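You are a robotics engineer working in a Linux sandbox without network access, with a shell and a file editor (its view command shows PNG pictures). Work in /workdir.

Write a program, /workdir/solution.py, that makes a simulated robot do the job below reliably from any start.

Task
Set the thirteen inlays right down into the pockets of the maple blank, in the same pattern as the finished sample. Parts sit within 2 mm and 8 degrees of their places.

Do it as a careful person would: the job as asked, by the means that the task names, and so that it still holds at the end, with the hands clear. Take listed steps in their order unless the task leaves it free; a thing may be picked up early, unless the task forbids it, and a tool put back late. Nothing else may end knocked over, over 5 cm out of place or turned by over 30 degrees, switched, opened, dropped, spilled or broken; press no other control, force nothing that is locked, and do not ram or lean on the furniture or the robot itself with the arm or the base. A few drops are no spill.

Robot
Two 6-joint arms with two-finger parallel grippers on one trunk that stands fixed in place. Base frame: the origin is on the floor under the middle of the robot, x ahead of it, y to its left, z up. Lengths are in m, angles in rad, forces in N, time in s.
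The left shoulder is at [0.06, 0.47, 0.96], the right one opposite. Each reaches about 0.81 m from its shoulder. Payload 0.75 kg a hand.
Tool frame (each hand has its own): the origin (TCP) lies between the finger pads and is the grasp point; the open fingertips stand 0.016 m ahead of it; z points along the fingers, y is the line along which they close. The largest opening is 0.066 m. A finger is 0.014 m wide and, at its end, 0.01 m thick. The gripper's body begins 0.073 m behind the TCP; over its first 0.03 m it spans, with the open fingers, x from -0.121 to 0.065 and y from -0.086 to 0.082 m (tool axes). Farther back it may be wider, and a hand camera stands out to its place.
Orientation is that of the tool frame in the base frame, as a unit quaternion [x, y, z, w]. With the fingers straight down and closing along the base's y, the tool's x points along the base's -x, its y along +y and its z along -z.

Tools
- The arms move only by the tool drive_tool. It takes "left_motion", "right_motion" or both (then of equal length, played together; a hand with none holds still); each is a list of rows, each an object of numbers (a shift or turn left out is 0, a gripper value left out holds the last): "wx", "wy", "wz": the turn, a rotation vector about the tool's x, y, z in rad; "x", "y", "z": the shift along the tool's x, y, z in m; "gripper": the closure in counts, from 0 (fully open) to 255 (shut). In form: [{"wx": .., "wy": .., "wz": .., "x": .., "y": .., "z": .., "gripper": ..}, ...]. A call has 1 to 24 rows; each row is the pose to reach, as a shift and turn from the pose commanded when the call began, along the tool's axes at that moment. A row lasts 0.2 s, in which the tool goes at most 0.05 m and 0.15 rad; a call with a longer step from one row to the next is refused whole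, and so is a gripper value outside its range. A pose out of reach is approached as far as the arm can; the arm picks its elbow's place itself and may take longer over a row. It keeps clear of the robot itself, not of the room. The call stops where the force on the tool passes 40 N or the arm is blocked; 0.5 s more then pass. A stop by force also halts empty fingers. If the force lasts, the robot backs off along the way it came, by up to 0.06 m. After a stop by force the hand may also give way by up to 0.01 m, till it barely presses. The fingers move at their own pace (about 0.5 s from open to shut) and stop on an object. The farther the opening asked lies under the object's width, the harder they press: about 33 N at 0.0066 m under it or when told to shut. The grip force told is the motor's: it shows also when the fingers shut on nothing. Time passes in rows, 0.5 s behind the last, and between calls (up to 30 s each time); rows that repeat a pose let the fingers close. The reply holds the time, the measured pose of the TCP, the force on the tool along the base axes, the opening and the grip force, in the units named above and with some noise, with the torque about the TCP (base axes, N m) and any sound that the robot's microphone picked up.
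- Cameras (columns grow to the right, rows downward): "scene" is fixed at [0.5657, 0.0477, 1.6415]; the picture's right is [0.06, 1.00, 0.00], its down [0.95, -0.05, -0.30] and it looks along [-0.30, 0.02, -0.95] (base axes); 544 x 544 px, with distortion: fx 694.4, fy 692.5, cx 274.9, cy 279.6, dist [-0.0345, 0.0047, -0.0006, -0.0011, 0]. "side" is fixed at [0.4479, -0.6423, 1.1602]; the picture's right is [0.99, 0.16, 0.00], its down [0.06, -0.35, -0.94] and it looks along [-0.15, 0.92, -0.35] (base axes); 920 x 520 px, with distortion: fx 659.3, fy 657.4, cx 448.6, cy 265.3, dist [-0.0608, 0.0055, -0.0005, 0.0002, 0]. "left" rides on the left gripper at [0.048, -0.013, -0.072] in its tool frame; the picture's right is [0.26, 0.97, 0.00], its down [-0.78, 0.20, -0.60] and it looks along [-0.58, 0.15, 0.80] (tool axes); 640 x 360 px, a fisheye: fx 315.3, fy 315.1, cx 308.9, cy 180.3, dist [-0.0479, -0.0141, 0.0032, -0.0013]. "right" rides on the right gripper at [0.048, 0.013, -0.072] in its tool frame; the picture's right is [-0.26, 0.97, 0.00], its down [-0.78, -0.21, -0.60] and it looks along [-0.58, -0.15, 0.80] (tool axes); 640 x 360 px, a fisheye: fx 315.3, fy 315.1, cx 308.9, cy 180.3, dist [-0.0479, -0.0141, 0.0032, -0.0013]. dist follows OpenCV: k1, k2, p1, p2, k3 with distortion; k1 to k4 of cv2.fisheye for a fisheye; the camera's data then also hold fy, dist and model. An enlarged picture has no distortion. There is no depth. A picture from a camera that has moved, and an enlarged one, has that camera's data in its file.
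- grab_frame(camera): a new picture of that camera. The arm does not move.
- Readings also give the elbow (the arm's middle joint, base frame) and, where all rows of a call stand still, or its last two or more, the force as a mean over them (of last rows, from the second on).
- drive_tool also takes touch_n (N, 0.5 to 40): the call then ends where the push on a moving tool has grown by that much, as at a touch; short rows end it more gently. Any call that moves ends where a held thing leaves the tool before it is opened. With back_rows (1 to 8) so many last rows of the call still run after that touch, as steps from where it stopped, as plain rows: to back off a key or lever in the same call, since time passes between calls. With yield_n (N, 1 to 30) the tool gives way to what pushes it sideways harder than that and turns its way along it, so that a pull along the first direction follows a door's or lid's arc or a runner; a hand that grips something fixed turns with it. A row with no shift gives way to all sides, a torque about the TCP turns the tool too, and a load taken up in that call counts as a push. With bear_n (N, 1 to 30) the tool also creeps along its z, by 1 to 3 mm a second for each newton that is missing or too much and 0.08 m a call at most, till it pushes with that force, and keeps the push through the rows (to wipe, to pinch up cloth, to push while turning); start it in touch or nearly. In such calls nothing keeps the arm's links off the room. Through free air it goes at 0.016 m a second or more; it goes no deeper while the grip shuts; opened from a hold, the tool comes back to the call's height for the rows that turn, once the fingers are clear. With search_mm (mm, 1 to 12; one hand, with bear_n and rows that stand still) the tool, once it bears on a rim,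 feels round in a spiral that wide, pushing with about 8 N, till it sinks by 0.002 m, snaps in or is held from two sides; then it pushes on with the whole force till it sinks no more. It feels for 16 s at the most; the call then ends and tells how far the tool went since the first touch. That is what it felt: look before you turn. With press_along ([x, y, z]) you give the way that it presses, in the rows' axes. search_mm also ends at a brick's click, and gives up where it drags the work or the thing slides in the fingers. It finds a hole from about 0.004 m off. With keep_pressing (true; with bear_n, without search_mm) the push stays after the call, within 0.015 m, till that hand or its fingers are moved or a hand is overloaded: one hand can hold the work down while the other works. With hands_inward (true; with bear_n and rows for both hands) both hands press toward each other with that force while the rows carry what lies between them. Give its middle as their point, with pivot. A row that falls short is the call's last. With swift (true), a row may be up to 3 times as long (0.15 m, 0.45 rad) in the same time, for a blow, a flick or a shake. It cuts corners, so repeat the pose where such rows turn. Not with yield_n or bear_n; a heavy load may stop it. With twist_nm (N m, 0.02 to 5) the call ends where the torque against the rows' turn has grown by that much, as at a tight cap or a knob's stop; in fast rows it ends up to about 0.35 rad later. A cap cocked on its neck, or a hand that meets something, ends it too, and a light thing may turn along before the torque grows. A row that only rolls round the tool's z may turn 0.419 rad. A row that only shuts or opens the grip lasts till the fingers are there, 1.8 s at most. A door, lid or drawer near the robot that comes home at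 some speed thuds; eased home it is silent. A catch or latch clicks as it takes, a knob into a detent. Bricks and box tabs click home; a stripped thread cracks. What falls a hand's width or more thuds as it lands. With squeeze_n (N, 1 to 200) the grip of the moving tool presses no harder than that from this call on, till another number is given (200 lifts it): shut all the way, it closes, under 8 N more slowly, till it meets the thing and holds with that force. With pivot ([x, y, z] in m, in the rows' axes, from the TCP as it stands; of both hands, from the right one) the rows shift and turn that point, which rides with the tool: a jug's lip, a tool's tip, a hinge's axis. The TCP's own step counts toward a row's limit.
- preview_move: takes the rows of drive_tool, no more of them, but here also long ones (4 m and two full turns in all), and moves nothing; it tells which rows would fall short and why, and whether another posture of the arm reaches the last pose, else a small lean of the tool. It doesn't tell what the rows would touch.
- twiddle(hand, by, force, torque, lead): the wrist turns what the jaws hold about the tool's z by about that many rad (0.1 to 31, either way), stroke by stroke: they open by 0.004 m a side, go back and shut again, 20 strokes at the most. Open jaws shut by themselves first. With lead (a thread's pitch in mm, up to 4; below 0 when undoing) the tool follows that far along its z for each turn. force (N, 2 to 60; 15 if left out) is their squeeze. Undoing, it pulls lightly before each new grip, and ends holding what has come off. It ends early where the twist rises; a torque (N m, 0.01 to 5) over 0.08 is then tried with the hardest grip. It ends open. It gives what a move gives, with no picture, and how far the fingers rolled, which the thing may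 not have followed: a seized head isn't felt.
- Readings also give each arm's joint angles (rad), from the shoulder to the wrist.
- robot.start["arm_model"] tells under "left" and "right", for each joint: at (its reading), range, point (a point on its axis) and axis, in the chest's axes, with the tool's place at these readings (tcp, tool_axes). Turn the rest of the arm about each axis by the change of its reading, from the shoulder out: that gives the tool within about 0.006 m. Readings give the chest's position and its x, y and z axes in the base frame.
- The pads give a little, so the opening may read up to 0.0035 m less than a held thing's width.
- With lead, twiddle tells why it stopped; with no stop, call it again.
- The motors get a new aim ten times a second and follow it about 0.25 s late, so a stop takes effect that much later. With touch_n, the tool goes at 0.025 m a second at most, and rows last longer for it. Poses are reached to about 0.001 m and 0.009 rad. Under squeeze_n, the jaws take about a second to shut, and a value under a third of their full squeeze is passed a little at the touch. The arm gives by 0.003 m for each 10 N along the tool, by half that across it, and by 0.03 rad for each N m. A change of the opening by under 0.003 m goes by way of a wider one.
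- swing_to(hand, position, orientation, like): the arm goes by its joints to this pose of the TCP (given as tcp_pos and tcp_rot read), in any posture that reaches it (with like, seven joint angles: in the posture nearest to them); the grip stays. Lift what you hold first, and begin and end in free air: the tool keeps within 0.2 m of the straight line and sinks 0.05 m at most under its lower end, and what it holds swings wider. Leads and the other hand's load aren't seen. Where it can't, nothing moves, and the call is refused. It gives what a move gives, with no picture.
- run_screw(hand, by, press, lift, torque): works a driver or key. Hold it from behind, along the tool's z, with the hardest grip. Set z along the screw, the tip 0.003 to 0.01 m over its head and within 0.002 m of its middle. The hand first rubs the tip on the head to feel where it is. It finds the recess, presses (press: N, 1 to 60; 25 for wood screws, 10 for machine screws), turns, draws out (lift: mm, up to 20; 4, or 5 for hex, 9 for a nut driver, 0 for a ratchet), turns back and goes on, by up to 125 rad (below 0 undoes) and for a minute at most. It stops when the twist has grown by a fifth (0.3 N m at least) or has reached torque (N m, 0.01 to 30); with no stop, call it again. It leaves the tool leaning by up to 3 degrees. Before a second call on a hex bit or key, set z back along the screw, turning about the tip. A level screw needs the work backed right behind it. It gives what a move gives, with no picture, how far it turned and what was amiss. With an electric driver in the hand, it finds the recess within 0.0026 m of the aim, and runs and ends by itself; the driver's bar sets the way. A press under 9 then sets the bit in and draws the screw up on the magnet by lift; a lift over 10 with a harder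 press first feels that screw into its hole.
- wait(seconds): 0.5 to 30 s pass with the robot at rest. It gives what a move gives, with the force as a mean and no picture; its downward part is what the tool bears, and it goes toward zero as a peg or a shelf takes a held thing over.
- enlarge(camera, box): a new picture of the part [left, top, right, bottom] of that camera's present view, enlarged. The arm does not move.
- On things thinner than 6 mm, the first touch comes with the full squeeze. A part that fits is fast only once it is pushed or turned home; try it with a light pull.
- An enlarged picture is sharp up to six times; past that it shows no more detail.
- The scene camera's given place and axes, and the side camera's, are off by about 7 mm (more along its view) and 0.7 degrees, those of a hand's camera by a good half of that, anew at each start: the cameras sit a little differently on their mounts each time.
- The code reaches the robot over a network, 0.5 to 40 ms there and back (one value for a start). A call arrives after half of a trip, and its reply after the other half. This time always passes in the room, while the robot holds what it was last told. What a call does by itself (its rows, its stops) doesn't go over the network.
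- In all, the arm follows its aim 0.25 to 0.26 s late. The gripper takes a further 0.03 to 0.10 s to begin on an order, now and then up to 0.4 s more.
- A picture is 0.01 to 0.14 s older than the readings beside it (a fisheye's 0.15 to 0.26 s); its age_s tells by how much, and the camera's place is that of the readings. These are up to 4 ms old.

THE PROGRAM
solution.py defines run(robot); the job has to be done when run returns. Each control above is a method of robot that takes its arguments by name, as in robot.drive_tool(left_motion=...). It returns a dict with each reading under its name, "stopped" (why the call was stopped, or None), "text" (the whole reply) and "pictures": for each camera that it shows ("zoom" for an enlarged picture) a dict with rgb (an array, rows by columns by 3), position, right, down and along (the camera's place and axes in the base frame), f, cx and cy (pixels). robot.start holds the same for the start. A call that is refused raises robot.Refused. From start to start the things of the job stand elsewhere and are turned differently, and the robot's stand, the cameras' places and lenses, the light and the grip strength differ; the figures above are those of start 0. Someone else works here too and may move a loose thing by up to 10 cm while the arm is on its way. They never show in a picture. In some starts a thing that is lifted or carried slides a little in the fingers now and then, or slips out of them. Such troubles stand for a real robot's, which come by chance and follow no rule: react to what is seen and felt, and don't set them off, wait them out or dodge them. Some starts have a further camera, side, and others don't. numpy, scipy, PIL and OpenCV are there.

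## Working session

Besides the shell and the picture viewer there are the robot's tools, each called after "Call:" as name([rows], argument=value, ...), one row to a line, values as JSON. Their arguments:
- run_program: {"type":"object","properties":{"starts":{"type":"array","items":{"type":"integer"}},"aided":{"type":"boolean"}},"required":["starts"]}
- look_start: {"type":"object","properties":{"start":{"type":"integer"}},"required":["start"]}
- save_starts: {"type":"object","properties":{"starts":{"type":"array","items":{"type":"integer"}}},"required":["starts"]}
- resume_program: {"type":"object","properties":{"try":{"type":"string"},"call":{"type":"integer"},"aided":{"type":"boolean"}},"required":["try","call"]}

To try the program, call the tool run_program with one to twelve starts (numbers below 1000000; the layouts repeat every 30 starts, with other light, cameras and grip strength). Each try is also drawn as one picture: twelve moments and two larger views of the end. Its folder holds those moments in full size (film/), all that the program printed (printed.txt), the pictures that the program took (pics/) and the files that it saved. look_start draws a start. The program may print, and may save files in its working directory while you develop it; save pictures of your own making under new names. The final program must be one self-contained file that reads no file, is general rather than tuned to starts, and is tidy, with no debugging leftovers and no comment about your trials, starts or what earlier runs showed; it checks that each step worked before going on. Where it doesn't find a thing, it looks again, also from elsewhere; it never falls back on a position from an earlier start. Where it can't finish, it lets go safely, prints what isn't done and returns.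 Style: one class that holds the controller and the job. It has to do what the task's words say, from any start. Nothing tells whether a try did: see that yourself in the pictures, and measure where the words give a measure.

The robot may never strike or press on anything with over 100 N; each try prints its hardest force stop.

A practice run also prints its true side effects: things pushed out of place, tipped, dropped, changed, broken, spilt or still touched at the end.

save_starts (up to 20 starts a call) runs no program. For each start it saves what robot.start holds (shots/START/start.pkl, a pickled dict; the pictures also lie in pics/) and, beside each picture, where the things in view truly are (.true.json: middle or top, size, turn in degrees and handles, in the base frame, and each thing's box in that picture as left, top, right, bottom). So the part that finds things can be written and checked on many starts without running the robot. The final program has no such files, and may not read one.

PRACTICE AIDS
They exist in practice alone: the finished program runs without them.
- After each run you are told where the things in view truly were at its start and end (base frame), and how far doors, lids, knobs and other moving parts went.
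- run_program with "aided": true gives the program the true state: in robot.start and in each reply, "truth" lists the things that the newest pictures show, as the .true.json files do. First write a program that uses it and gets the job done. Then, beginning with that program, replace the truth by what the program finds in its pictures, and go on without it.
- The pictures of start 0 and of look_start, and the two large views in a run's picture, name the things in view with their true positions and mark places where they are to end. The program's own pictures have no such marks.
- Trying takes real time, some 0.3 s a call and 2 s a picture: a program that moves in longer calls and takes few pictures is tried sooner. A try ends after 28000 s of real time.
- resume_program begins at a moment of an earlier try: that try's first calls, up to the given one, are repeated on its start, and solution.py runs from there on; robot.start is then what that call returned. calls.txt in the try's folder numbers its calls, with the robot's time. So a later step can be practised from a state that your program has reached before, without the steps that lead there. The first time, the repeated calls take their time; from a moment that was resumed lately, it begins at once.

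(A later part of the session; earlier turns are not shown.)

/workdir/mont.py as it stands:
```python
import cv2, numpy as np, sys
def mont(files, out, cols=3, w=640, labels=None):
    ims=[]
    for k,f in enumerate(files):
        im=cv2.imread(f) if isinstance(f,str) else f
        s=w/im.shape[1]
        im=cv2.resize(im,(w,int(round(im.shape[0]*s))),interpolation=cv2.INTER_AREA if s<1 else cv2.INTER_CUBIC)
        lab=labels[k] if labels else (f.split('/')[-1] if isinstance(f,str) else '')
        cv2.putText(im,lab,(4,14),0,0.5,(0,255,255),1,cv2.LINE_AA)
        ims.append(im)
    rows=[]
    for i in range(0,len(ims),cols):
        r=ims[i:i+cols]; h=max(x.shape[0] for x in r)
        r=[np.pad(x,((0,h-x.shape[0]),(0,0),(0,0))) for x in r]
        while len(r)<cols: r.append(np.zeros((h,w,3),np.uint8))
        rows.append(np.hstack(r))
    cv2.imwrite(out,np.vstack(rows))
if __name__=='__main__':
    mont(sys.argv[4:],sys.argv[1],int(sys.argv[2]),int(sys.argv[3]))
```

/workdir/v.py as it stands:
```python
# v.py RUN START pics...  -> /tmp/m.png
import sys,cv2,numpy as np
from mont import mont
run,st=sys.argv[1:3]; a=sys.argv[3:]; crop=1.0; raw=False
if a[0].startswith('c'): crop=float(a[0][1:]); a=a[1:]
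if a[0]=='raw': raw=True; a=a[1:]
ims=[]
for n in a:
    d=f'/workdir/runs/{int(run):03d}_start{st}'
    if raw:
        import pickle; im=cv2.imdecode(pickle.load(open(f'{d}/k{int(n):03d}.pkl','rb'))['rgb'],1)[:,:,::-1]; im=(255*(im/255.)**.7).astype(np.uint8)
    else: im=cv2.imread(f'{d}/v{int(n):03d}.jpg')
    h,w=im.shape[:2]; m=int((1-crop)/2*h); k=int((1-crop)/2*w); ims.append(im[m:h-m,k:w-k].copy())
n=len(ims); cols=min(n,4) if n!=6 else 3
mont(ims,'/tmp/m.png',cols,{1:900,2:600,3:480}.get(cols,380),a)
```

```bash
cd /workdir; cat src/c_vision.py | sed -n 1,416p
```

```text
# ---------------------------------------------------------------- pictures

def developed(rgb, f, centre, at):
    """A pinhole picture with its colours in Lab and their gradients.

    Its tones are red and blue over green, as logarithms; its light is the brightness as a share of white.
    """
    lab = cv2.GaussianBlur(cv2.cvtColor(rgb.astype(np.float32) / 255, cv2.COLOR_RGB2Lab), (0, 0), 0.8)
    soft = cv2.GaussianBlur(rgb.astype(np.float32), (0, 0), 1.0) + 10
    light = np.maximum.reduce(cv2.split(soft))
    return Record(rgb=rgb, lab=lab, f=f, centre=centre, at=at, bodies=[], free=rgb.any(-1), cast=np.zeros(2),
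                  tones=np.log(soft[..., ::2] / soft[..., 1:2]), light=light / np.percentile(light[::8, ::8], 97),
                  slope_x=cv2.Sobel(lab, -1, 1, 0, scale=0.125), slope_y=cv2.Sobel(lab, -1, 0, 1, scale=0.125))


def camera_pose(shot):
    return pose(Rotation.from_matrix(np.c_[shot['right'], shot['down'], shot['along']]).as_matrix(), shot['position'])


def as_picture(shot):
    return developed(shot['rgb'], shot['f'], np.array([shot['cx'], shot['cy']]) - 0.5, camera_pose(shot))


def stitched(shots):
    """One picture from several enlargements of the same view."""
    f = min(shot['f'] for shot in shots)
    corners = np.array([(np.array([(0, 0), shot['rgb'].shape[1::-1]]) - [shot['cx'], shot['cy']]) * f / shot['f']
                        for shot in shots])
    origin = corners[:, 0].min(0)
    size = np.ceil(corners[:, 1].max(0) - origin).astype(int)
    rgb = np.zeros((size[1], size[0], 3), np.uint8)
    for shot, corner in zip(shots, corners[:, 0]):
        scale = f / shot['f']
        warp = np.c_[np.eye(2) * scale, corner - origin + (scale - 1) / 2]
        cv2.warpAffine(shot['rgb'], warp, size.tolist(), rgb, borderMode=cv2.BORDER_TRANSPARENT)
    return developed(rgb, f, -origin - 0.5, camera_pose(shots[0]))


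def coarser(picture, f):
    scale = min(1.0, f / picture.f)
    rgb = cv2.resize(picture.rgb, None, fx=scale, fy=scale, interpolation=cv2.INTER_AREA)
    return developed(rgb, picture.f * scale, (picture.centre + 0.5) * scale - 0.5, picture.at)


def project(picture, seen):
    """Pixels of points that are given in the camera's frame."""
    return picture.f * seen[..., :2] / np.maximum(seen[..., 2:], 1e-4) + picture.centre


def pixels(picture, points):
    return project(picture, carry(inverse(picture.at), points))


def on_plane(picture, pixel, height):
    ray = np.concatenate([(pixel - picture.centre) / picture.f, np.ones_like(pixel[..., :1])], -1)
    ray = ray @ picture.at[:3, :3].T
    return picture.at[:3, 3] + ray * (height - picture.at[2, 3]) / ray[..., 2:]


def inside(picture, pixel, border=3):
    return ((pixel > border) & (pixel < np.array(picture.rgb.shape[1::-1]) - 1 - border)).all(-1)


def sample(image, pixel):
    grid = np.clip(pixel, -1e4, 1e4).astype(np.float32).reshape(len(pixel), -1, 2)
    values = cv2.remap(image, grid, None, cv2.INTER_LINEAR, borderMode=cv2.BORDER_REPLICATE)
    return values.reshape(pixel.shape[:-1] + image.shape[2:])


def pixel_steps(picture, seen, directions):
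    return picture.f * (directions[:, :2] - seen[:, :2] * directions[:, 2:] / seen[:, 2:]) / seen[:, 2:]


def edge_normals(picture, edges):
    """Unit normals in the picture, pointing outward, of edges given in the camera's frame."""
    along = unit(pixel_steps(picture, edges.points, edges.tangents))
    normals = np.c_[along[:, 1], -along[:, 0]]
    outward = (normals * pixel_steps(picture, edges.points, edges.outward)).sum(1)
    return normals * np.where(outward < 0, -1, 1)[:, None]


def edge_strength(picture, pixel, normals, brighter):
    """How clearly, from 0 to 1, and how steeply the colour changes along the normals at these pixels."""
    dx, dy = sample(picture.slope_x, pixel), sample(picture.slope_y, pixel)
    nx, ny = normals[:, None, :1], normals[:, None, 1:]
    across, along = dx * nx + dy * ny, dx * ny - dy * nx
    steep = np.linalg.norm(across, axis=-1) * (across[..., 0] * brighter[:, None] >= 0)
    net = np.maximum(steep - np.linalg.norm(along, axis=-1), 0) ** 2
    return net / (net + 1.0), steep


def fit_pose(picture, guess, edges_for, prior, reaches, centre=None):
    """Fits a model's edges to a picture, starting from its guessed pose in the camera's frame.

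    edges_for(pose) gives the visible edges in the model's frame. prior is the information on the pose round
    centre (or the guess), in the model's frame. Each of reaches is one round's search width. The result holds the
    pose, the information that the picture gave, and the share of the edge points that lie on an edge.
    """
    centre = guess if centre is None else centre
    fit = Record(at=guess, information=np.zeros((6, 6)), support=0.0, count=0, evidence=0.0)
    for reach in reaches:
        edges = edges_for(fit.at)
        edges = some(edges, inside(picture, project(picture, carry(fit.at, edges.points))))
        if len(edges.points) < 8:
            return Record(at=guess, information=np.zeros((6, 6)), support=0.0, count=0, evidence=0.0)
        seen = placed(edges, fit.at)
        start, normals = project(picture, seen.points), edge_normals(picture, seen)
        scale = picture.f / seen.points[:, 2]
        width = int(np.clip(reach * np.median(scale), 4, 70))
        offsets = np.arange(-width - 1, width + 2.0)
        places = start[:, None] + offsets[:, None] * normals[:, None]
        clear, steep = edge_strength(picture, places, normals, edges.brighter)
        before, here, after = steep[:, :-2], steep[:, 1:-1], steep[:, 2:]
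        peaks = clear[:, 1:-1] * ((here > before) & (here >= after))
        best = np.argsort(-peaks * here, axis=1)[:, :5]
        found = offsets[1:-1] + np.clip(0.5 * (after - before) / np.maximum(2 * here - before - after, 1e-6), -1, 1)
        found, peaks = np.take_along_axis(found, best, 1), np.take_along_axis(peaks, best, 1)
        noise = np.hypot(0.6, edges.blur * scale)
        lengths = np.linalg.norm(np.cross(seen.tangents, unit(seen.points)), axis=1)
        for slack in width * np.array([0.5, 0.35, 0.25, 0.17, 0.12, 0.08, 0.05]):
            points = carry(fit.at, edges.points)
            misses = found - ((project(picture, points) - start) * normals).sum(1)[:, None]
            sd = np.hypot(noise, slack)
            shares = peaks * np.exp(-0.5 * (misses / (1.5 * sd[:, None])) ** 2)
            total = shares.sum(1)
            miss = (shares * misses).sum(1) / (total + 1e-12)
            weight = lengths * total / (total + 0.25) / sd ** 2 / 4
            pull = np.c_[normals, -(normals * points[:, :2]).sum(1) / points[:, 2]] * picture.f / points[:, 2:]
            pull = pull @ fit.at[:3, :3]
            rows = np.c_[pull, np.cross(edges.points, pull)]
            fit.information = rows.T @ (rows * weight[:, None])
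            away = twist(inverse(centre) @ fit.at)
            fit.at = fit.at @ untwist(np.linalg.solve(fit.information + prior, rows.T @ (weight * miss) - prior @ away))
        fit.edges, fit.hits = edges, (peaks * np.exp(-0.5 * (misses / (2 * noise[:, None])) ** 2)).max(1)
        fit.count = lengths[edges.rim].sum()
        fit.support = (fit.hits * lengths)[edges.rim].sum() / max(fit.count, 1)
        fit.evidence = ((fit.hits - np.where(edges.rim, 0.45, 0.3)) * lengths).sum()
    return fit


def slide(picture, guesses, edges_for, reach, grain=0.4 * MM):
    """The best of the guessed poses, in the camera's frame, each moved by up to reach across the view."""
    depth = max(guesses[0][2, 3], 0.05)
    coarse = coarser(picture, depth / grain)
    steps = np.arange(-np.ceil(reach * coarse.f / depth), reach * coarse.f / depth + 1)
    offsets = np.stack(np.meshgrid(steps, steps), -1).reshape(-1, 2)
    best_score, best = 0.0, guesses[0]
    for guess in guesses:
        edges = placed(edges_for(guess), guess)
        edges = some(edges, inside(coarse, project(coarse, edges.points), 0))
        edges = some(edges, slice(None, None, 1 + len(edges.points) // 120))
        if len(edges.points) < 8:
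            continue
        clear, _ = edge_strength(coarse, project(coarse, edges.points)[:, None] + offsets,
                                 edge_normals(coarse, edges), edges.brighter)
        scores = clear.mean(0) * (1 - 0.1 * (offsets ** 2).sum(1) / steps[0] ** 2)
        if scores.max() > best_score:
            best_score, best = scores.max(), shift(offsets[scores.argmax()] * depth / coarse.f, 0) @ guess
    return best


def plan_view(picture, image, frame, half, step):
    """The image as it would look straight down on the plane z = 0 of frame; rows run along x, columns along y."""
    x, y = (np.arange(-h, h + step / 2, step) for h in half)
    seen = inverse(picture.at) @ frame
    lens = np.array([[picture.f, 0, picture.centre[0]], [0, picture.f, picture.centre[1]], [0, 0, 1]])
    warp = lens @ seen[:3, [0, 1, 3]] @ np.array([[0, step, x[0]], [step, 0, y[0]], [0, 0, 1]])
    return cv2.warpPerspective(image, warp, (len(y), len(x)), flags=cv2.INTER_LINEAR | cv2.WARP_INVERSE_MAP)


def blank_template(step):
    """Bright wood with dark pockets, as weights that sum to nothing."""
    fine = 0.25 * MM
    half = np.ceil(BLANK_TOP.max(0) / step) * step - 2 * step
    size = np.round((2 * half + step) / step).astype(int)
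    image = np.ones(size * int(round(step / fine)), np.float32)
    for shape, at in POCKETS:
        outline = OUTLINES[shape] @ at[:2, :2].T + at[:2, 3]
        cv2.fillPoly(image, [np.round((outline + half + step / 2) / fine)[:, ::-1].astype(np.int32)], 0)
    image = cv2.resize(image, size[::-1].tolist(), interpolation=cv2.INTER_AREA)
    return image - image.mean()


def contrast(picture, size):
    """How much brighter each pixel is than its surroundings, clipped."""
    light = picture.lab[..., 0]
    out = np.clip((cv2.GaussianBlur(light, (0, 0), size / 8) - cv2.GaussianBlur(light, (0, 0), size)) / 12, -1, 1)
    return out * picture.free


def match_row(picture, image, frame, search, turns, step=2 * MM, template=blank_template(2 * MM)):
    """The best match for the row of pockets in the plane of frame, within search of it and for these turns."""
    half = (np.array(template.shape) - 1) / 2 * step + np.round(np.array(search) / step) * step
    image, matches = image.astype(np.float32), []
    for turned in (frame @ about('z', angle) for angle in turns):
        scores = cv2.matchTemplate(plan_view(picture, image, turned, half, step), template, cv2.TM_CCORR)
        best = np.array(np.unravel_index(scores.argmax(), scores.shape)) - (np.array(scores.shape) - 1) / 2
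        matches.append((scores.max() / np.abs(template).sum(), turned @ shift(best * step, 0)))
    return max(matches, key=lambda match: match[0])


def block(picture, bodies):
    """Notes bodies, pairs of a solid and its pose, that stand in the way of the view."""
    mask = picture.free.astype(np.uint8)
    for solid, at in bodies:
        hull = cv2.convexHull(np.clip(pixels(picture, carry(at, solid.corners)), -1e4, 1e4).astype(np.int32))
        cv2.fillConvexPoly(mask, hull, 0)
        cv2.polylines(mask, [hull], True, 0, 1 + int(picture.f * 0.015))
    picture.bodies, picture.free = picture.bodies + bodies, mask > 0


# ---------------------------------------------------------------- telling inlays in a picture

COLOURS = ('red', 'black', 'teal', 'purple')
# The middle and the half width of each hue, and the levels of brightness at which patches are sought.
HUES = {'red': (-4 * DEG, 19 * DEG), 'purple': (42 * DEG, 25 * DEG), 'teal': (180 * DEG, 30 * DEG)}
BLACK_BANDS = [(0, 0.85), (0, 0.72), (0, 0.5), (0, 0.33), (0.3, 0.85), (0.3, 0.72), (0.3, 0.55)]
COLOUR_BANDS = [(low, np.inf) for low in (0, 0.4, 0.52, 0.64, 0.76, 0.88)]
GREY, MAPLE, MAPLE_FROM_ABOVE = np.array([[0.02, -0.04], [0.075, -0.25], [0.05, -0.16]])
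BARE_WOOD = np.array([(x, y, 0) for x in (-15, 15) for y in range(-150, 151, 10)]) * MM


def colour_cast(pictures, blank, maple):
    """How a camera shifts the tones, by its pictures of the blank's top face, whose true tones are given."""
    tones = [maple]
    for picture in pictures:
        spots = pixels(picture, carry(blank, BARE_WOOD))
        shown = inside(picture, spots) & (sample(picture.free.astype(np.float32), spots) > 0.9)
        tones += list(sample(picture.tones, spots)[shown])
    return np.median(tones, 0) - maple


def paint(picture, colour, dark=0.85):
    """From 0 to 1, how much each pixel has the colour, glare or not; black is grey and darker than that share."""
    warm, cool = cv2.split(picture.tones - np.float32(picture.cast + GREY))
    if colour == 'black':
        breadth = 0.14 + 2.5 * np.clip(0.3 - picture.light, 0, 0.12)
        margin = np.minimum(breadth - np.hypot(warm - 0.02, cool + 0.02), 0.5 * np.log(dark / picture.light))
    else:
        hue, breadth = HUES[colour]
        along, across = warm * np.cos(hue) + cool * np.sin(hue), cool * np.cos(hue) - warm * np.sin(hue)
        margin = np.minimum(along - 0.08, along * np.tan(breadth) - np.abs(across))
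    return np.clip(0.5 + margin / 0.05, 0, 1).astype(np.float32)


def blobs(picture, colour, grain):
    """The sharp outlines of the patches of a colour that are at least grain pixels thick and touch no border.

    They are sought at several levels of brightness, to part a thing from its shadow, its mirror image and the ground.
    """
    coloured, light, found = (paint(picture, colour) > 0.5) & picture.free, picture.light, []
    disc, speck = (cv2.getStructuringElement(cv2.MORPH_ELLIPSE, (int(size) | 1,) * 2) for size in (grain, grain / 3))
    sharp = cv2.dilate(np.linalg.norm(np.dstack([picture.slope_x, picture.slope_y]), axis=-1), speck) > 1
    for low, high in BLACK_BANDS if colour == 'black' else COLOUR_BANDS:
        mask = (coloured & (low < light) & (light < high)).astype(np.uint8)
        mask = cv2.morphologyEx(cv2.morphologyEx(mask, cv2.MORPH_CLOSE, speck), cv2.MORPH_OPEN, disc)
        outlines, tree = cv2.findContours(mask, cv2.RETR_CCOMP, cv2.CHAIN_APPROX_NONE)
        for outline, links in zip(outlines, tree[0] if outlines else ()):
            x, y = outline[:, 0].T
            extent = (outline[:, 0] @ ring(1, 8).T).max(0)
            if (links[3] < 0 and inside(picture, outline, 0).all() and sharp[y, x].mean() > 0.6
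                    and all(np.abs(extent - other).max() > grain / 3 for other, _ in found)):
                found.append((extent, outline[:, 0].astype(np.float32)))
    return [outline for _, outline in found]


def upper_corners(solid, turns):
    """Which corners belong to a face that looks upward; only those faces show their own colour."""
    on_face = solid.corners @ solid.normals.T > solid.levels - solid.radius - 1e-6
    upward = turns[..., 2, :] @ solid.normals.T
    return (upward >= np.minimum(0.55, upward.max(-1, keepdims=True))) @ on_face.T


def attitudes(shape):
    """The turns in which an inlay may lie: on one of its faces, or leaning on something."""
    solid, is_round = SOLIDS[shape], shape == 'dot'
    faces = [-UP] + [np.r_[normal, 0] for normal in side_normals(OUTLINES[shape])[:1 if is_round else None]]
    leans = [[np.sin(tilt) * np.cos(way), np.sin(tilt) * np.sin(way), -np.cos(tilt)]
             for tilt in np.arange(15, 80, 12) * DEG
             for way in np.linspace(0, 2 * np.pi, 1 if is_round else int(24 * np.sin(tilt)), endpoint=False)]
    downs = np.array(faces + leans)
    tips = Rotation.from_rotvec(unit(np.cross(downs, -UP)) * np.arccos(-downs[:, 2:])).as_matrix()
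    spins = Rotation.from_rotvec(np.arange(36)[:, None] * UP * np.pi / 18).as_matrix()
    turns = (spins @ tips[:, None]).reshape(-1, 3, 3)
    return Record(turns=turns, resting=np.repeat(np.arange(len(downs)) < len(faces), len(spins)),
                  corners=np.einsum('kij,cj->cki', turns, solid.corners), upper=upper_corners(solid, turns).T)


ATTITUDES = {shape: attitudes(shape) for shape in OUTLINES}
AROUND = unit([way for way in itertools.product((-1, 0, 1), repeat=3) if any(way)])


def propped(shape, turns, downhill):
    """In which attitudes an inlay has tipped over an edge in this direction, and has a face on that edge."""
    if downhill is None or not downhill.any():
        return np.zeros(turns.shape[:-2], bool)
    forward, aside, upward = (way @ turns @ SOLIDS[shape].normals.T for way in (downhill, np.cross(UP, downhill), UP))
    return ((forward < -0.1) & (np.abs(aside) < 0.15) & (upward < -0.7)).any(-1)


def guesses_for(picture, outline, place, shape, downhill):
    """Poses near place in which the inlay, or its upper faces, would have about this outline in the picture."""
    seen, ways, lying = carry(inverse(picture.at), place), ring(1, 20), ATTITUDES[shape]
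    directions = ways @ pixel_steps(picture, np.tile(seen, (3, 1)), picture.at[:3, :3]).T
    lengths = np.linalg.norm(directions, axis=1)
    reaches = (((outline - project(picture, seen)) @ ways.T).max(0) + 0.5) / lengths - 0.4 * MM
    directions /= lengths[:, None]
    extents, guesses = lying.corners @ directions.T, []
    tipped_over = propped(shape, lying.turns, downhill) & ~lying.resting
    odd_toll = 0.15 * MM if downhill is None else 0.6 * MM
    for extent in (extents.max(0), np.where(lying.upper[..., None], extents, -1).max(0)):
        shifts = (reaches - extent) @ np.linalg.pinv(directions, 1e-3).T
        misses = reaches - extent - shifts @ directions.T
        costs = np.sqrt(misses.var(1) + 0.4 * misses.mean(1) ** 2)
        for group, toll in ((lying.resting, 0), (tipped_over, 0), (~lying.resting & ~tipped_over, odd_toll)):
            among, kept = np.flatnonzero(group), []
            for k in among[np.argsort(costs[among])[:60]]:
                form = (lying.corners[:, k] @ AROUND.T).max(0)
                if len(kept) < 3 and all(np.abs(form - other).max() > 2 * MM for other in kept):
                    kept.append(form)
                    guesses.append(Record(shape=shape, at=pose(lying.turns[k], place + shifts[k]),
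                                          resting=lying.resting[k], cost=costs[k] + toll))
    return guesses


def in_frame(matrix, rotation):
    """The information or variance of a pose, turned from the outer axes into the axes of that pose."""
    both = np.kron(np.eye(2), rotation)
    return both.T @ matrix @ both


def fit_inlay(picture, shape, guess, prior, tint, reach=0.0, bottom=-np.inf):
    """Fits an inlay whose pose in the base frame is known to within reach, by its edges above the height bottom."""
    solid, camera, bodies = SOLIDS[shape], picture.at, picture.bodies

    def edges_for(at):
        edges = visible_edges(solid, inverse(at)[:3, 3])
        points = carry(camera @ at, edges.points)
        return some(edges, ~hidden(points, camera[:3, 3], bodies) & (points[:, 2] > bottom))

    centre = inverse(camera) @ guess
    start = slide(picture, [centre], edges_for, reach) if reach else centre
    fit = fit_pose(picture, start, edges_for, prior, [2 * MM, 1 * MM, 0.5 * MM], centre)
    fit.pose, fit.coloured, fit.merit = camera @ fit.at, 0.0, -np.inf
    if fit.count:
        upper = carry(fit.pose, solid.corners[upper_corners(solid, fit.pose[:3, :3])])
        upper = np.vstack([upper.mean(0) + share * (upper - upper.mean(0)) for share in (0.25, 0.5, 0.75)])
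        upper = upper[~hidden(upper, camera[:3, 3], bodies)]
        beside = carry(fit.pose, (fit.edges.points + 1.2 * MM * fit.edges.outward)[fit.edges.rim])
        fit.coloured = sample(tint, pixels(picture, upper)).mean() if len(upper) else 0.5
        fit.merit = fit.evidence + fit.count * 0.5 * (fit.coloured - 1 - sample(tint, pixels(picture, beside)).mean())
    return fit


def along_view(picture, at):
    """The variance of a fitted pose along the line of sight, where only its apparent size tells."""
    ray = np.r_[unit(carry(inverse(at), picture.at[:3, 3])), 0, 0, 0]
    return np.outer(ray, ray) * (2.5 * MM) ** 2


def refit_inlay(picture, inlay, guess, variance, reach, bottom=-np.inf):
    """Fits an inlay again and weighs the fit against the guess; the variances are in the inlay's frame."""
    prior = np.linalg.inv(variance + 4 * along_view(picture, guess))
    fit = fit_inlay(picture, inlay.shape, guess, prior, paint(picture, inlay.colour), reach, bottom)
    noise = (np.linalg.inv(fit.information + spread(0.05, 0.5)) + along_view(picture, fit.pose)
             + scatter(0.15 * MM, 1 * DEG))
    gain = variance @ np.linalg.inv(variance + noise)
    fit.pose, fit.variance = guess @ untwist(gain @ twist(inverse(guess) @ fit.pose)), variance - gain @ variance
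    return fit


def silhouette(picture, inlay):
    return cv2.convexHull(pixels(picture, carry(inlay.pose, SOLIDS[inlay.shape].corners)).astype(np.float32))


def overlap(one, other):
    return cv2.intersectConvexConvex(one, other)[0] / min(cv2.contourArea(one), cv2.contourArea(other))


def oddness(shape, at, resting, downhill):
    """How unlikely it is that an inlay lies so: on end, or leaning where there is nothing to lean on."""
    leaning_cost = 0.06 if downhill is None else 0.4 * (not propped(shape, at[:3, :3], downhill))
    return 0.2 + leaning_cost * (not resting) + 0.06 * max((at[2, 3] - lowest(shape, at)) / MM - 8, 0)


def find_inlays(picture, kinds, ground):
    """The inlays of these kinds, pairs of colour and shape, that a picture shows.

    ground(pixel) tells where the middle of an inlay seen at that pixel would be, or None for places to pass over,
    and in which direction the ground steps down there: zero where it is even, None where it may lean any way.
    """
    middle = on_plane(picture, np.array(picture.rgb.shape[1::-1]) / 2, TABLE)
    scale, found = picture.f / carry(inverse(picture.at), middle)[2], []
    for colour in sorted({colour for colour, _ in kinds}):
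        tint = paint(picture, colour)
        for outline in blobs(picture, colour, 3 * MM * scale):
            place, downhill = ground((outline.min(0) + outline.max(0)) / 2)
            if place is None:
                continue
            size = np.sqrt(cv2.contourArea(outline)) * carry(inverse(picture.at), place)[2] / picture.f
            guesses = [guess for kind, shape in kinds if kind == colour and 6.5 * MM < size < 40 * MM
                       for guess in guesses_for(picture, outline, place, shape, downhill)]
            guesses.sort(key=lambda guess: guess.cost)
            for guess in guesses[:12]:
                if guess.cost < min(2 * guesses[0].cost + 0.6 * MM, 2 * MM):
                    tilt = 0.3 * DEG if guess.resting else 10 * DEG
                    prior = spread([20 * MM, 20 * MM, 3 * MM], [tilt, tilt, 10 * DEG])
                    fit = fit_inlay(picture, guess.shape, guess.at, in_frame(prior, guess.at[:3, :3]), tint)
                    fit.merit -= fit.count * oddness(guess.shape, fit.pose, guess.resting, downhill)
                    if fit.support > 0.55 and fit.coloured > 0.5 and fit.merit > -0.45 * fit.count:
                        found.append(Record(**vars(fit), colour=colour, shape=guess.shape, resting=guess.resting))
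    best = []
    for inlay in sorted(found, key=lambda inlay: -inlay.merit):
        if all(overlap(silhouette(picture, inlay), silhouette(picture, other)) < 0.4 for other in best):
            best.append(inlay)
    return best
```

```bash
cd /workdir; python3 v.py 29 307 373 374 375 453 456 268; cat judge.pkl >/dev/null 2>&1; cat dev.py; cat outs.py
```

```text
import glob, json, pickle, time, sys
for f in sorted(glob.glob('/workdir/src/*.py')): exec(compile(open(f).read(),f,'exec'))
np.set_printoptions(precision=4,suppress=True,linewidth=200)
from mont import mont
def load(png):
    d=json.load(open(png[:-4]+'.json'))
    d={k:(np.array(v) if isinstance(v,list) else v) for k,v in d.items()}
    d['rgb']=cv2.imread(png)[:,:,::-1].copy()
    return d
def draw(pic,fits,scale=1,gain=1.0):
    im=np.clip(pic.rgb[:,:,::-1].astype(np.float32)*gain,0,255).astype(np.uint8)
    if scale!=1: im=cv2.resize(im,None,fx=scale,fy=scale,interpolation=cv2.INTER_CUBIC)
    for f in fits:
        if f is None or not hasattr(f,'edges'): continue
        for p,h in zip(project(pic,carry(f.at,f.edges.points)),f.hits):
            if np.abs(p).max()<5000: cv2.circle(im,tuple(np.round(((p+0.5)*scale-0.5)*16).astype(int)),14,(0,255,0) if h>0.4 else (255,0,255),-1,cv2.LINE_AA,4)
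    return im
def show(six): return '[%s |%s]'%(' '.join('%6.2f'%x for x in six[:3]*1000),' '.join('%6.2f'%x for x in six[3:]/DEG))
def kpic(run,n):
    d=pickle.load(open(glob.glob(f'/workdir/runs/{run:03d}_*' if isinstance(run,int) else f'/workdir/runs/{run}')[0]+f'/k{n:03d}.pkl','rb'))
    p=developed(cv2.imdecode(d['rgb'],1),d['f'],d['centre'],d['at']); p.n=n
    return p,Record(**d['arm']),d
import glob,re,sys,collections
tot=collections.Counter()
for f in sorted(sum((glob.glob(f'runs/{r}_start*/log.txt') for r in sys.argv[1:]),[])):
    L=open(f).read().split('\n'); shape=None; res=None
    for i,l in enumerate(L):
        m=re.search(r'plan \d+ (\w+ \w+)',l)
        if m: shape=m.group(1)
        if 'ENTER' in l: ent=' '.join(l.split()[3:9]); pressed=''
        if 'PRESS sway' in l: pressed='P'
        if 'held pic' in l: held=re.search(r'pic (\d+) \w+ (s[\d.]+)',l).groups()
        if 'RESULT' in l: res=re.search(r'\(.*?\)',l).group(0)
        if 'MISHAP' in l or 'ASKEW' in l: res=None
        m=re.search(r' (HOME|OUT|PROUD) ',l)
        if m and res:
            tot[shape.split()[1],m.group(1)]+=1
            if m.group(1)!='HOME':
                end=next(re.search(r'HOME|MISHAP',k).group(0) for k in L[i:] if re.search(r'HOME|MISHAP',k))
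                print(f[5:17].replace('_start',' '),l.split()[0],shape.split()[0],ent,*held,pressed,res,m.group(1),end)
            res=None
print(sorted(tot.items()))
```

View /tmp/m.png

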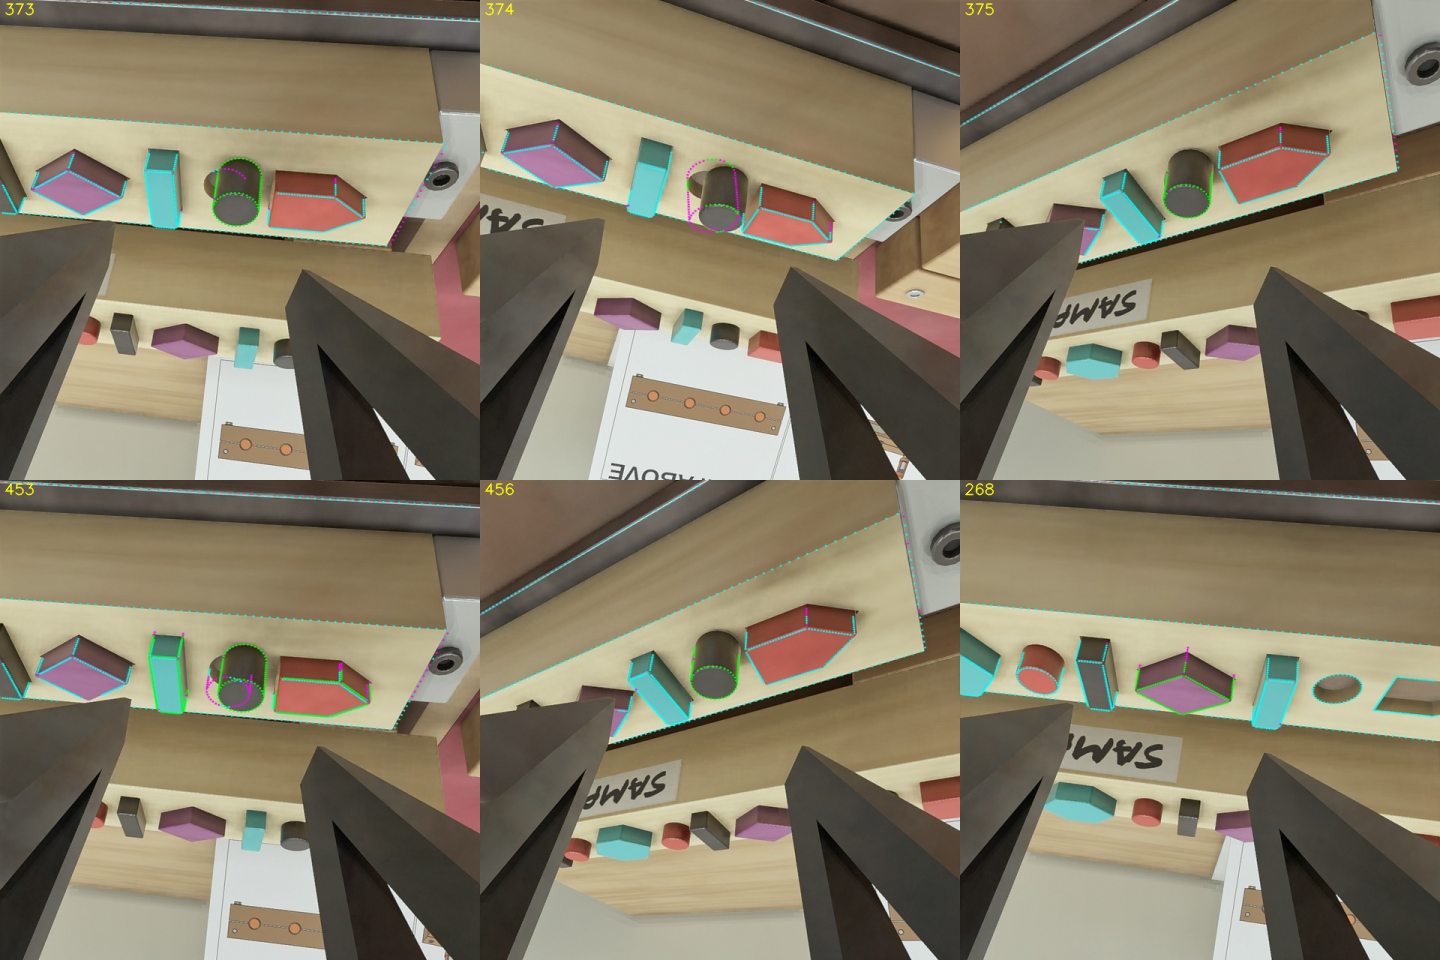

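```bash
cd /workdir; cat stuck.py; cat src/b_things.py; ls runs | awk -F_ '{print $1}' | uniq -c; du -sh runs; df -h /workdir | tail -1
```

```text
from dev import *
import re,multiprocessing as mp
cases=[]
for f in sorted(sum((glob.glob(f'runs/{r}_start*/log.txt') for r in ('022','023','027','028')),[])):
    run=f.split('/')[1]; L=open(f).read().split('\n'); casts={}; zeros={}; last=None
    for i,l in enumerate(L):
        m=re.search(r'calibrated (\w+) cast \[\s*(\S+)\s+(\S+)\s*\] \[(.*?)\]',l)
        if m: casts[m.group(1)]=np.array([float(m.group(2)),float(m.group(3))]); zeros[m.group(1)]=np.array(m.group(4).split(),float)*DEG
        m=re.search(r'found pic (\d+) (\w+) (\w+) \((\S+) (\S+) (\S+)\)',l)
        n=re.search(r'plan (\d+) .*cost (\S+)',L[i+1]) if i+1<len(L) else None
        if m and n and float(m.group(6))>788 and ('track' in L[i+2] or 'MISHAP' in L[i+2]):
            res=next((k for k in L[i+2:] if re.search('MISHAP|held pic',k)),'')
            cases.append(Record(run=run,pic=int(m.group(1)),kind=m.group(2,3),place=np.array(m.group(4,5,6),float)*MM,pocket=int(n.group(1)),cost=n.group(2),casts=casts,zeros=zeros,res='ok' if 'held pic' in res else res.split('MISHAP')[1][-32:]))
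class R: start=pickle.load(open(f'/workdir/shots/22/start.pkl','rb'))
def setup(c):
    j=InlaySetter(R); j.colours='red black teal purple black red teal red black purple teal black red'.split(); j.colours[c.pocket]=c.kind[0]
    p,arm,d=kpic(c.run,c.pic); j.state[24:]=twist(d['blank'])[[0,1,5]]; j.bench=d['bench']; j.board=d['board']; j.sample=d['sample']; j.done=d['done']; j.loose=[]
    for s in SIDES: j.state[j.arms[s].zeros]=c.zeros[s]
    p.cast=c.casts[arm.side]; block(p,fingers(p.at@inverse(arm.mount),arm.opening)); f=[x for x in j.note_inlays(p,c.place,.035) if kind_of(x)==c.kind]
    return j,min(f,key=lambda x:np.linalg.norm(x.pose[:3,3]-c.place))
def one(c):
    try: j,x=setup(c)
    except Exception as e: return str(e)
    def desc(p): return '%.1f'%p.cost+('/%.1f'%(intrusion(j.room(x),p.hand[None],hand_points(p.width+8*MM))[1,0]*1e3) if np.isfinite(p.cost) else '')
    out=[c.run[1:3],c.run[9:],str(c.pic),c.kind[1],'x%.0f t%.0f'%(x.pose[0,3]*1e3,np.degrees(np.arccos(abs(x.pose[2,2])))),desc(j.plan(x,c.pocket))]
    near=[k for k in j.done if np.linalg.norm(j.seat(k)[:3,3]-x.pose[:3,3])<35*MM]
    for k in near:
        j.done.remove(k); out.append('-%d:'%k+desc(j.plan(x,c.pocket))); j.done.add(k)
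    if len(near)>1: j.done-=set(near); out.append('-all:'+desc(j.plan(x,c.pocket))); j.done|=set(near)
    j.state[24]-=.032; x.pose[0,3]-=.032; out.append('slide:'+desc(j.plan(x,c.pocket)))
    return ' '.join(out+[c.res])
if __name__=='__main__':
    with mp.Pool(2) as pool:
        for r in pool.imap(one,cases): print(r,flush=True)
# ---------------------------------------------------------------- the things of the job

TABLE, BOARD_HEIGHT, BLANK_HEIGHT, SAMPLE_HEIGHT = 0.740, 0.747, 0.788, 0.808
THICKNESS = 13 * MM
OUTLINES = {
    'dot': ring(6 * MM),
    'bar': rectangle(11 * MM, 4 * MM),
    'diamond': np.array([[9, 0], [0, 14], [-9, 0], [0, -14]]) * MM,
    'lozenge': np.array([[11, -7], [11, 7], [0, 16], [-11, 7], [-11, -7], [0, -16]]) * MM,
    'arrow': np.array([[7, -13], [7, 3], [0, 13], [-7, 3], [-7, -13]]) * MM,
}
SOLIDS = {shape: prism(outline, -THICKNESS / 2, THICKNESS / 2, 0.4 * MM) if shape == 'dot' else
          prism(grown(outline, -0.1 * MM), -THICKNESS / 2, THICKNESS / 2, 0.85 * MM)
          for shape, outline in OUTLINES.items()}
HALF_ROW = [('dot', 29), ('bar', 46), ('diamond', 71), ('bar', 96), ('dot', 113), ('arrow', 139)]
POCKETS = ([(shape, shift(0, -y * MM, 0) @ about('z', np.pi)) for shape, y in HALF_ROW[::-1]]
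           + [('lozenge', pose())] + [(shape, shift(0, y * MM, 0)) for shape, y in HALF_ROW])
POCKET_PLAY = 0.3 * MM
POCKET_DEPTH = 5 * MM
BLANK_TOP = rectangle(19 * MM, 165 * MM)
POCKET_EDGES = [placed(flat_edges(grown(OUTLINES[shape], POCKET_PLAY), 1, 0.03 * MM), at) for shape, at in POCKETS]
BLANK_EDGES = flat_edges(BLANK_TOP, 0, 0.1 * MM, 2 * MM)
BASE_EDGES = placed(flat_edges(rectangle(26.3 * MM, 186 * MM), 0, 0.4 * MM, 2 * MM), shift(0, 0, -38 * MM))
BLANK_EDGES.rim[:], BASE_EDGES.rim[:] = False, False
BLANK_BODY = prism(rectangle(19 * MM, 186 * MM), -38 * MM, 0, step=1.0)
BLANK_BASE = prism(rectangle(27 * MM, 186 * MM), TABLE - BLANK_HEIGHT, -38 * MM, step=1.0)
SEATS = [at @ shift(0, 0, THICKNESS / 2 - POCKET_DEPTH) for _, at in POCKETS]
SAMPLE_BODY = prism(rectangle(24 * MM, 170 * MM), TABLE - SAMPLE_HEIGHT, 0, step=1.0)
BOARD_OUTLINE = rectangle(41 * MM, 180 * MM)
# What else is on the bench (a tray, a vice with a cue, things at the back): spans in x and y from the blank, and top.
NEIGHBOURS = [prism(rectangle(np.ptp(xs) / 2, np.ptp(ys) / 2) + np.mean([xs, ys], 1), TABLE - BLANK_HEIGHT,
                    top - BLANK_HEIGHT, step=1.0)
              for xs, ys, top in (((-0.17, -0.01), (0.255, 0.56), 0.752), ((-0.17, -0.01), (0.268, 0.56), 0.8),
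                                  ((0.003, 0.075), (0.213, 0.56), 0.775), ((0.015, 0.075), (0.25, 0.56), 0.85),
                                  ((0.19, 0.39), (0, 0.6), 0.95))]


def lowest(shape, poses):
    """The height of an inlay's lowest point."""
    solid = SOLIDS[shape]
    return (poses[..., 2, :3] @ solid.corners.T).min(-1) + poses[..., 2, 3] - solid.radius


     12 020
     12 021
     12 022
     12 023
      8 024
     12 026
     12 027
     12 028
     12 029
14G	runs
/dev/vda        252G   16G   66G  20% /
```

```bash
cd /workdir; cat src/a_geom.py | sed -n 1,200p
```

```text
"""Sets thirteen inlays into the pockets of the maple blank, in the pattern of the sample.

Lengths are in metres and angles in radians; a pose is a 4 x 4 matrix. The hand frame is the tool
frame moved forward to the fingertips. The blank's frame lies in the middle of its top face, with y
along the row of pockets. An inlay's frame lies in its middle, with the axes it has when it is set.
"""
import itertools
from types import SimpleNamespace as Record

import cv2
import numpy as np
from scipy import ndimage
from scipy.spatial.transform import Rotation

cv2.setNumThreads(1)

MM = 0.001
DEG = np.pi / 180
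UP = np.array([0.0, 0.0, 1.0])


# ---------------------------------------------------------------- poses

def unit(v):
    v = np.asarray(v, float)
    return v / np.maximum(np.linalg.norm(v, axis=-1, keepdims=True), 1e-12)


def pairings(first, second):
    """Each of the first values with each of the second, as two flat arrays; the first changes the faster."""
    return [grid.ravel() for grid in np.meshgrid(first, second)]


def pose(rotation=np.eye(3), place=(0, 0, 0)):
    out = np.eye(4)
    out[:3, :3], out[:3, 3] = rotation, place
    return out


def shift(*place):
    return pose(place=np.hstack(place))


def turn(vector):
    return pose(cv2.Rodrigues(np.asarray(vector, float))[0])


def about(axis, angle):
    return turn(np.eye(3)['xyz'.index(axis)] * angle)


def inverse(a):
    return pose(a[:3, :3].T, -a[:3, :3].T @ a[:3, 3])


def carry(a, points):
    return np.asarray(points) @ a[:3, :3].T + a[:3, 3]


def twist(a):
    """The shift and the rotation vector of a pose, as six numbers."""
    return np.r_[a[:3, 3], Rotation.from_matrix(a[:3, :3]).as_rotvec()]


def untwist(six):
    return shift(six[:3]) @ turn(six[3:])


def gap(a, b):
    """Shift and turn, along the base axes, that take pose a to pose b."""
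    return np.r_[b[:3, 3] - a[:3, 3], Rotation.from_matrix(b[:3, :3] @ a[:3, :3].T).as_rotvec()]


def moved(a, six):
    """Pose a, shifted and turned about its own origin along the base axes."""
    return pose(turn(six[3:])[:3, :3] @ a[:3, :3], a[:3, 3] + six[:3])


def scatter(shift_sd, turn_sd):
    """The variance of a pose that is known this well."""
    return np.diag(np.r_[np.ones(3) * shift_sd, np.ones(3) * turn_sd] ** 2)


def spread(shift_sd, turn_sd):
    """The information on a pose that is known this well."""
    return np.linalg.inv(scatter(shift_sd, turn_sd))


# ---------------------------------------------------------------- solids

def ring(radius, count=36):
    angles = np.arange(count) * 2 * np.pi / count
    return radius * np.c_[np.cos(angles), np.sin(angles)]


def side_normals(outline):
    along = unit(np.roll(outline, -1, 0) - outline)
    return np.c_[along[:, 1], -along[:, 0]]


def grown(outline, by):
    """A convex, counter-clockwise outline with each side moved outward."""
    after = side_normals(outline)
    before = np.roll(after, 1, 0)
    return outline + by * (before + after) / (1 + (before * after).sum(1))[:, None]


def beads(a, b, step):
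    count = max(1, int(np.linalg.norm(b - a) / step))
    return a + (b - a) * ((np.arange(count) + 0.5) / count)[:, None]


def frustum(low, high, radius=0.0, step=0.7 * MM):
    """A convex solid between two matching polygons, its edges rounded, with points along its edges."""
    count, corners = len(low), np.vstack([low, high])
    after = np.roll(np.arange(count), -1)
    anchors = np.vstack([low, low[:1], high[:1]])
    normals = unit(np.vstack([np.cross(low[after] - low, high - low),
                              np.cross(low[1] - low[0], low[2] - low[1]),
                              np.cross(high[1] - high[0], high[2] - high[1])]))
    normals *= np.sign(((anchors - corners.mean(0)) * normals).sum(1))[:, None]
    rows = []
    for i, k in enumerate(after):
        for a, b, faces in ((low[i], low[k], (i, count)), (high[i], high[k], (i, count + 1)),
                            (low[k], high[k], (i, k))):
            rows += [np.r_[point, unit(b - a), normals[faces[0]], normals[faces[1]]] for point in beads(a, b, step)]
    points, tangents, first, second = np.split(np.array(rows), 4, axis=1)
    return Record(corners=corners, normals=normals, levels=(anchors * normals).sum(1) + radius, radius=radius,
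                  points=points, tangents=tangents, first=first, second=second)


def prism(outline, bottom, top, radius=0.0, step=0.7 * MM):
    core = grown(outline, -radius)
    ones = np.ones(len(core))
    return frustum(np.c_[core, ones * (bottom + radius)], np.c_[core, ones * (top - radius)], radius, step)


def rectangle(half_x, half_y):
    return np.array([[half_x, -half_y], [half_x, half_y], [-half_x, half_y], [-half_x, -half_y]])


def clearance(solid, at, points):
    """How far each point lies outside the solid (below zero: inside)."""
    return (carry(inverse(at), points) @ solid.normals.T - solid.levels).max(-1)


def hidden(points, eye, bodies, margin=0.0):
    """Which points one of the bodies, pairs of a solid and its pose, hides from the eye."""
    out = np.zeros(len(points), bool)
    for solid, at in bodies:
        back = inverse(at)
        start = carry(back, eye) @ solid.normals.T - solid.levels - margin
        rate = carry(back, points) @ solid.normals.T - solid.levels - margin - start
        crossing = -start / np.where(np.abs(rate) < 1e-12, 1e-12, rate)
        enters = np.where(rate < 0, crossing, 0).max(1)
        leaves = np.where(rate >= 0, crossing, 1).min(1)
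        out |= np.maximum(enters, 0) < np.minimum(leaves, 1)
    return out


def visible_edges(solid, eye):
    """The edges that an eye, given in the solid's frame, sees: its outline and, less sharply, its creases."""
    view = unit(eye - solid.points)
    first, second = (solid.first * view).sum(1), (solid.second * view).sum(1)
    rim = first * second < 0
    sharp = (solid.first * solid.second).sum(1) < 0.9
    keep = rim | (sharp & (first > 0.1) & (second > 0.1))
    middle = unit(solid.first + solid.second)
    across = unit(np.cross(solid.tangents, view))
    across *= np.sign((across * middle).sum(1))[:, None]
    outward = np.where(rim[:, None], across, middle)
    return Record(points=(solid.points + outward * solid.radius)[keep], tangents=solid.tangents[keep],
                  outward=across[keep], brighter=np.zeros(keep.sum()), rim=rim[keep],
                  blur=np.where(rim, 0.05 * MM, 0.3 * MM)[keep])


def some(edges, keep):
    return Record(**{name: value[keep] for name, value in vars(edges).items()})


def placed(edges, at):
    turned = {name: getattr(edges, name) @ at[:3, :3].T for name in ('tangents', 'outward')}
    return Record(**{**vars(edges), **turned, 'points': carry(at, edges.points)})


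def joined(parts):
    return Record(**{name: np.concatenate([getattr(part, name) for part in parts]) for name in vars(parts[0])})


def flat_edges(outline, brighter, blur, step=0.7 * MM):
    """The edges of an outline in the plane z = 0; brighter is 1 where the outside is the brighter side."""
    rows = [np.r_[point, 0, unit(b - a), 0, normal, 0]
            for a, b, normal in zip(outline, np.roll(outline, -1, 0), side_normals(outline))
            for point in beads(a, b, step)]
    points, tangents, outward = np.split(np.array(rows), 3, axis=1)
    ones = np.ones(len(points))
    return Record(points=points, tangents=tangents, outward=outward, brighter=ones * brighter, rim=ones > 0,
                  blur=ones * blur)
```

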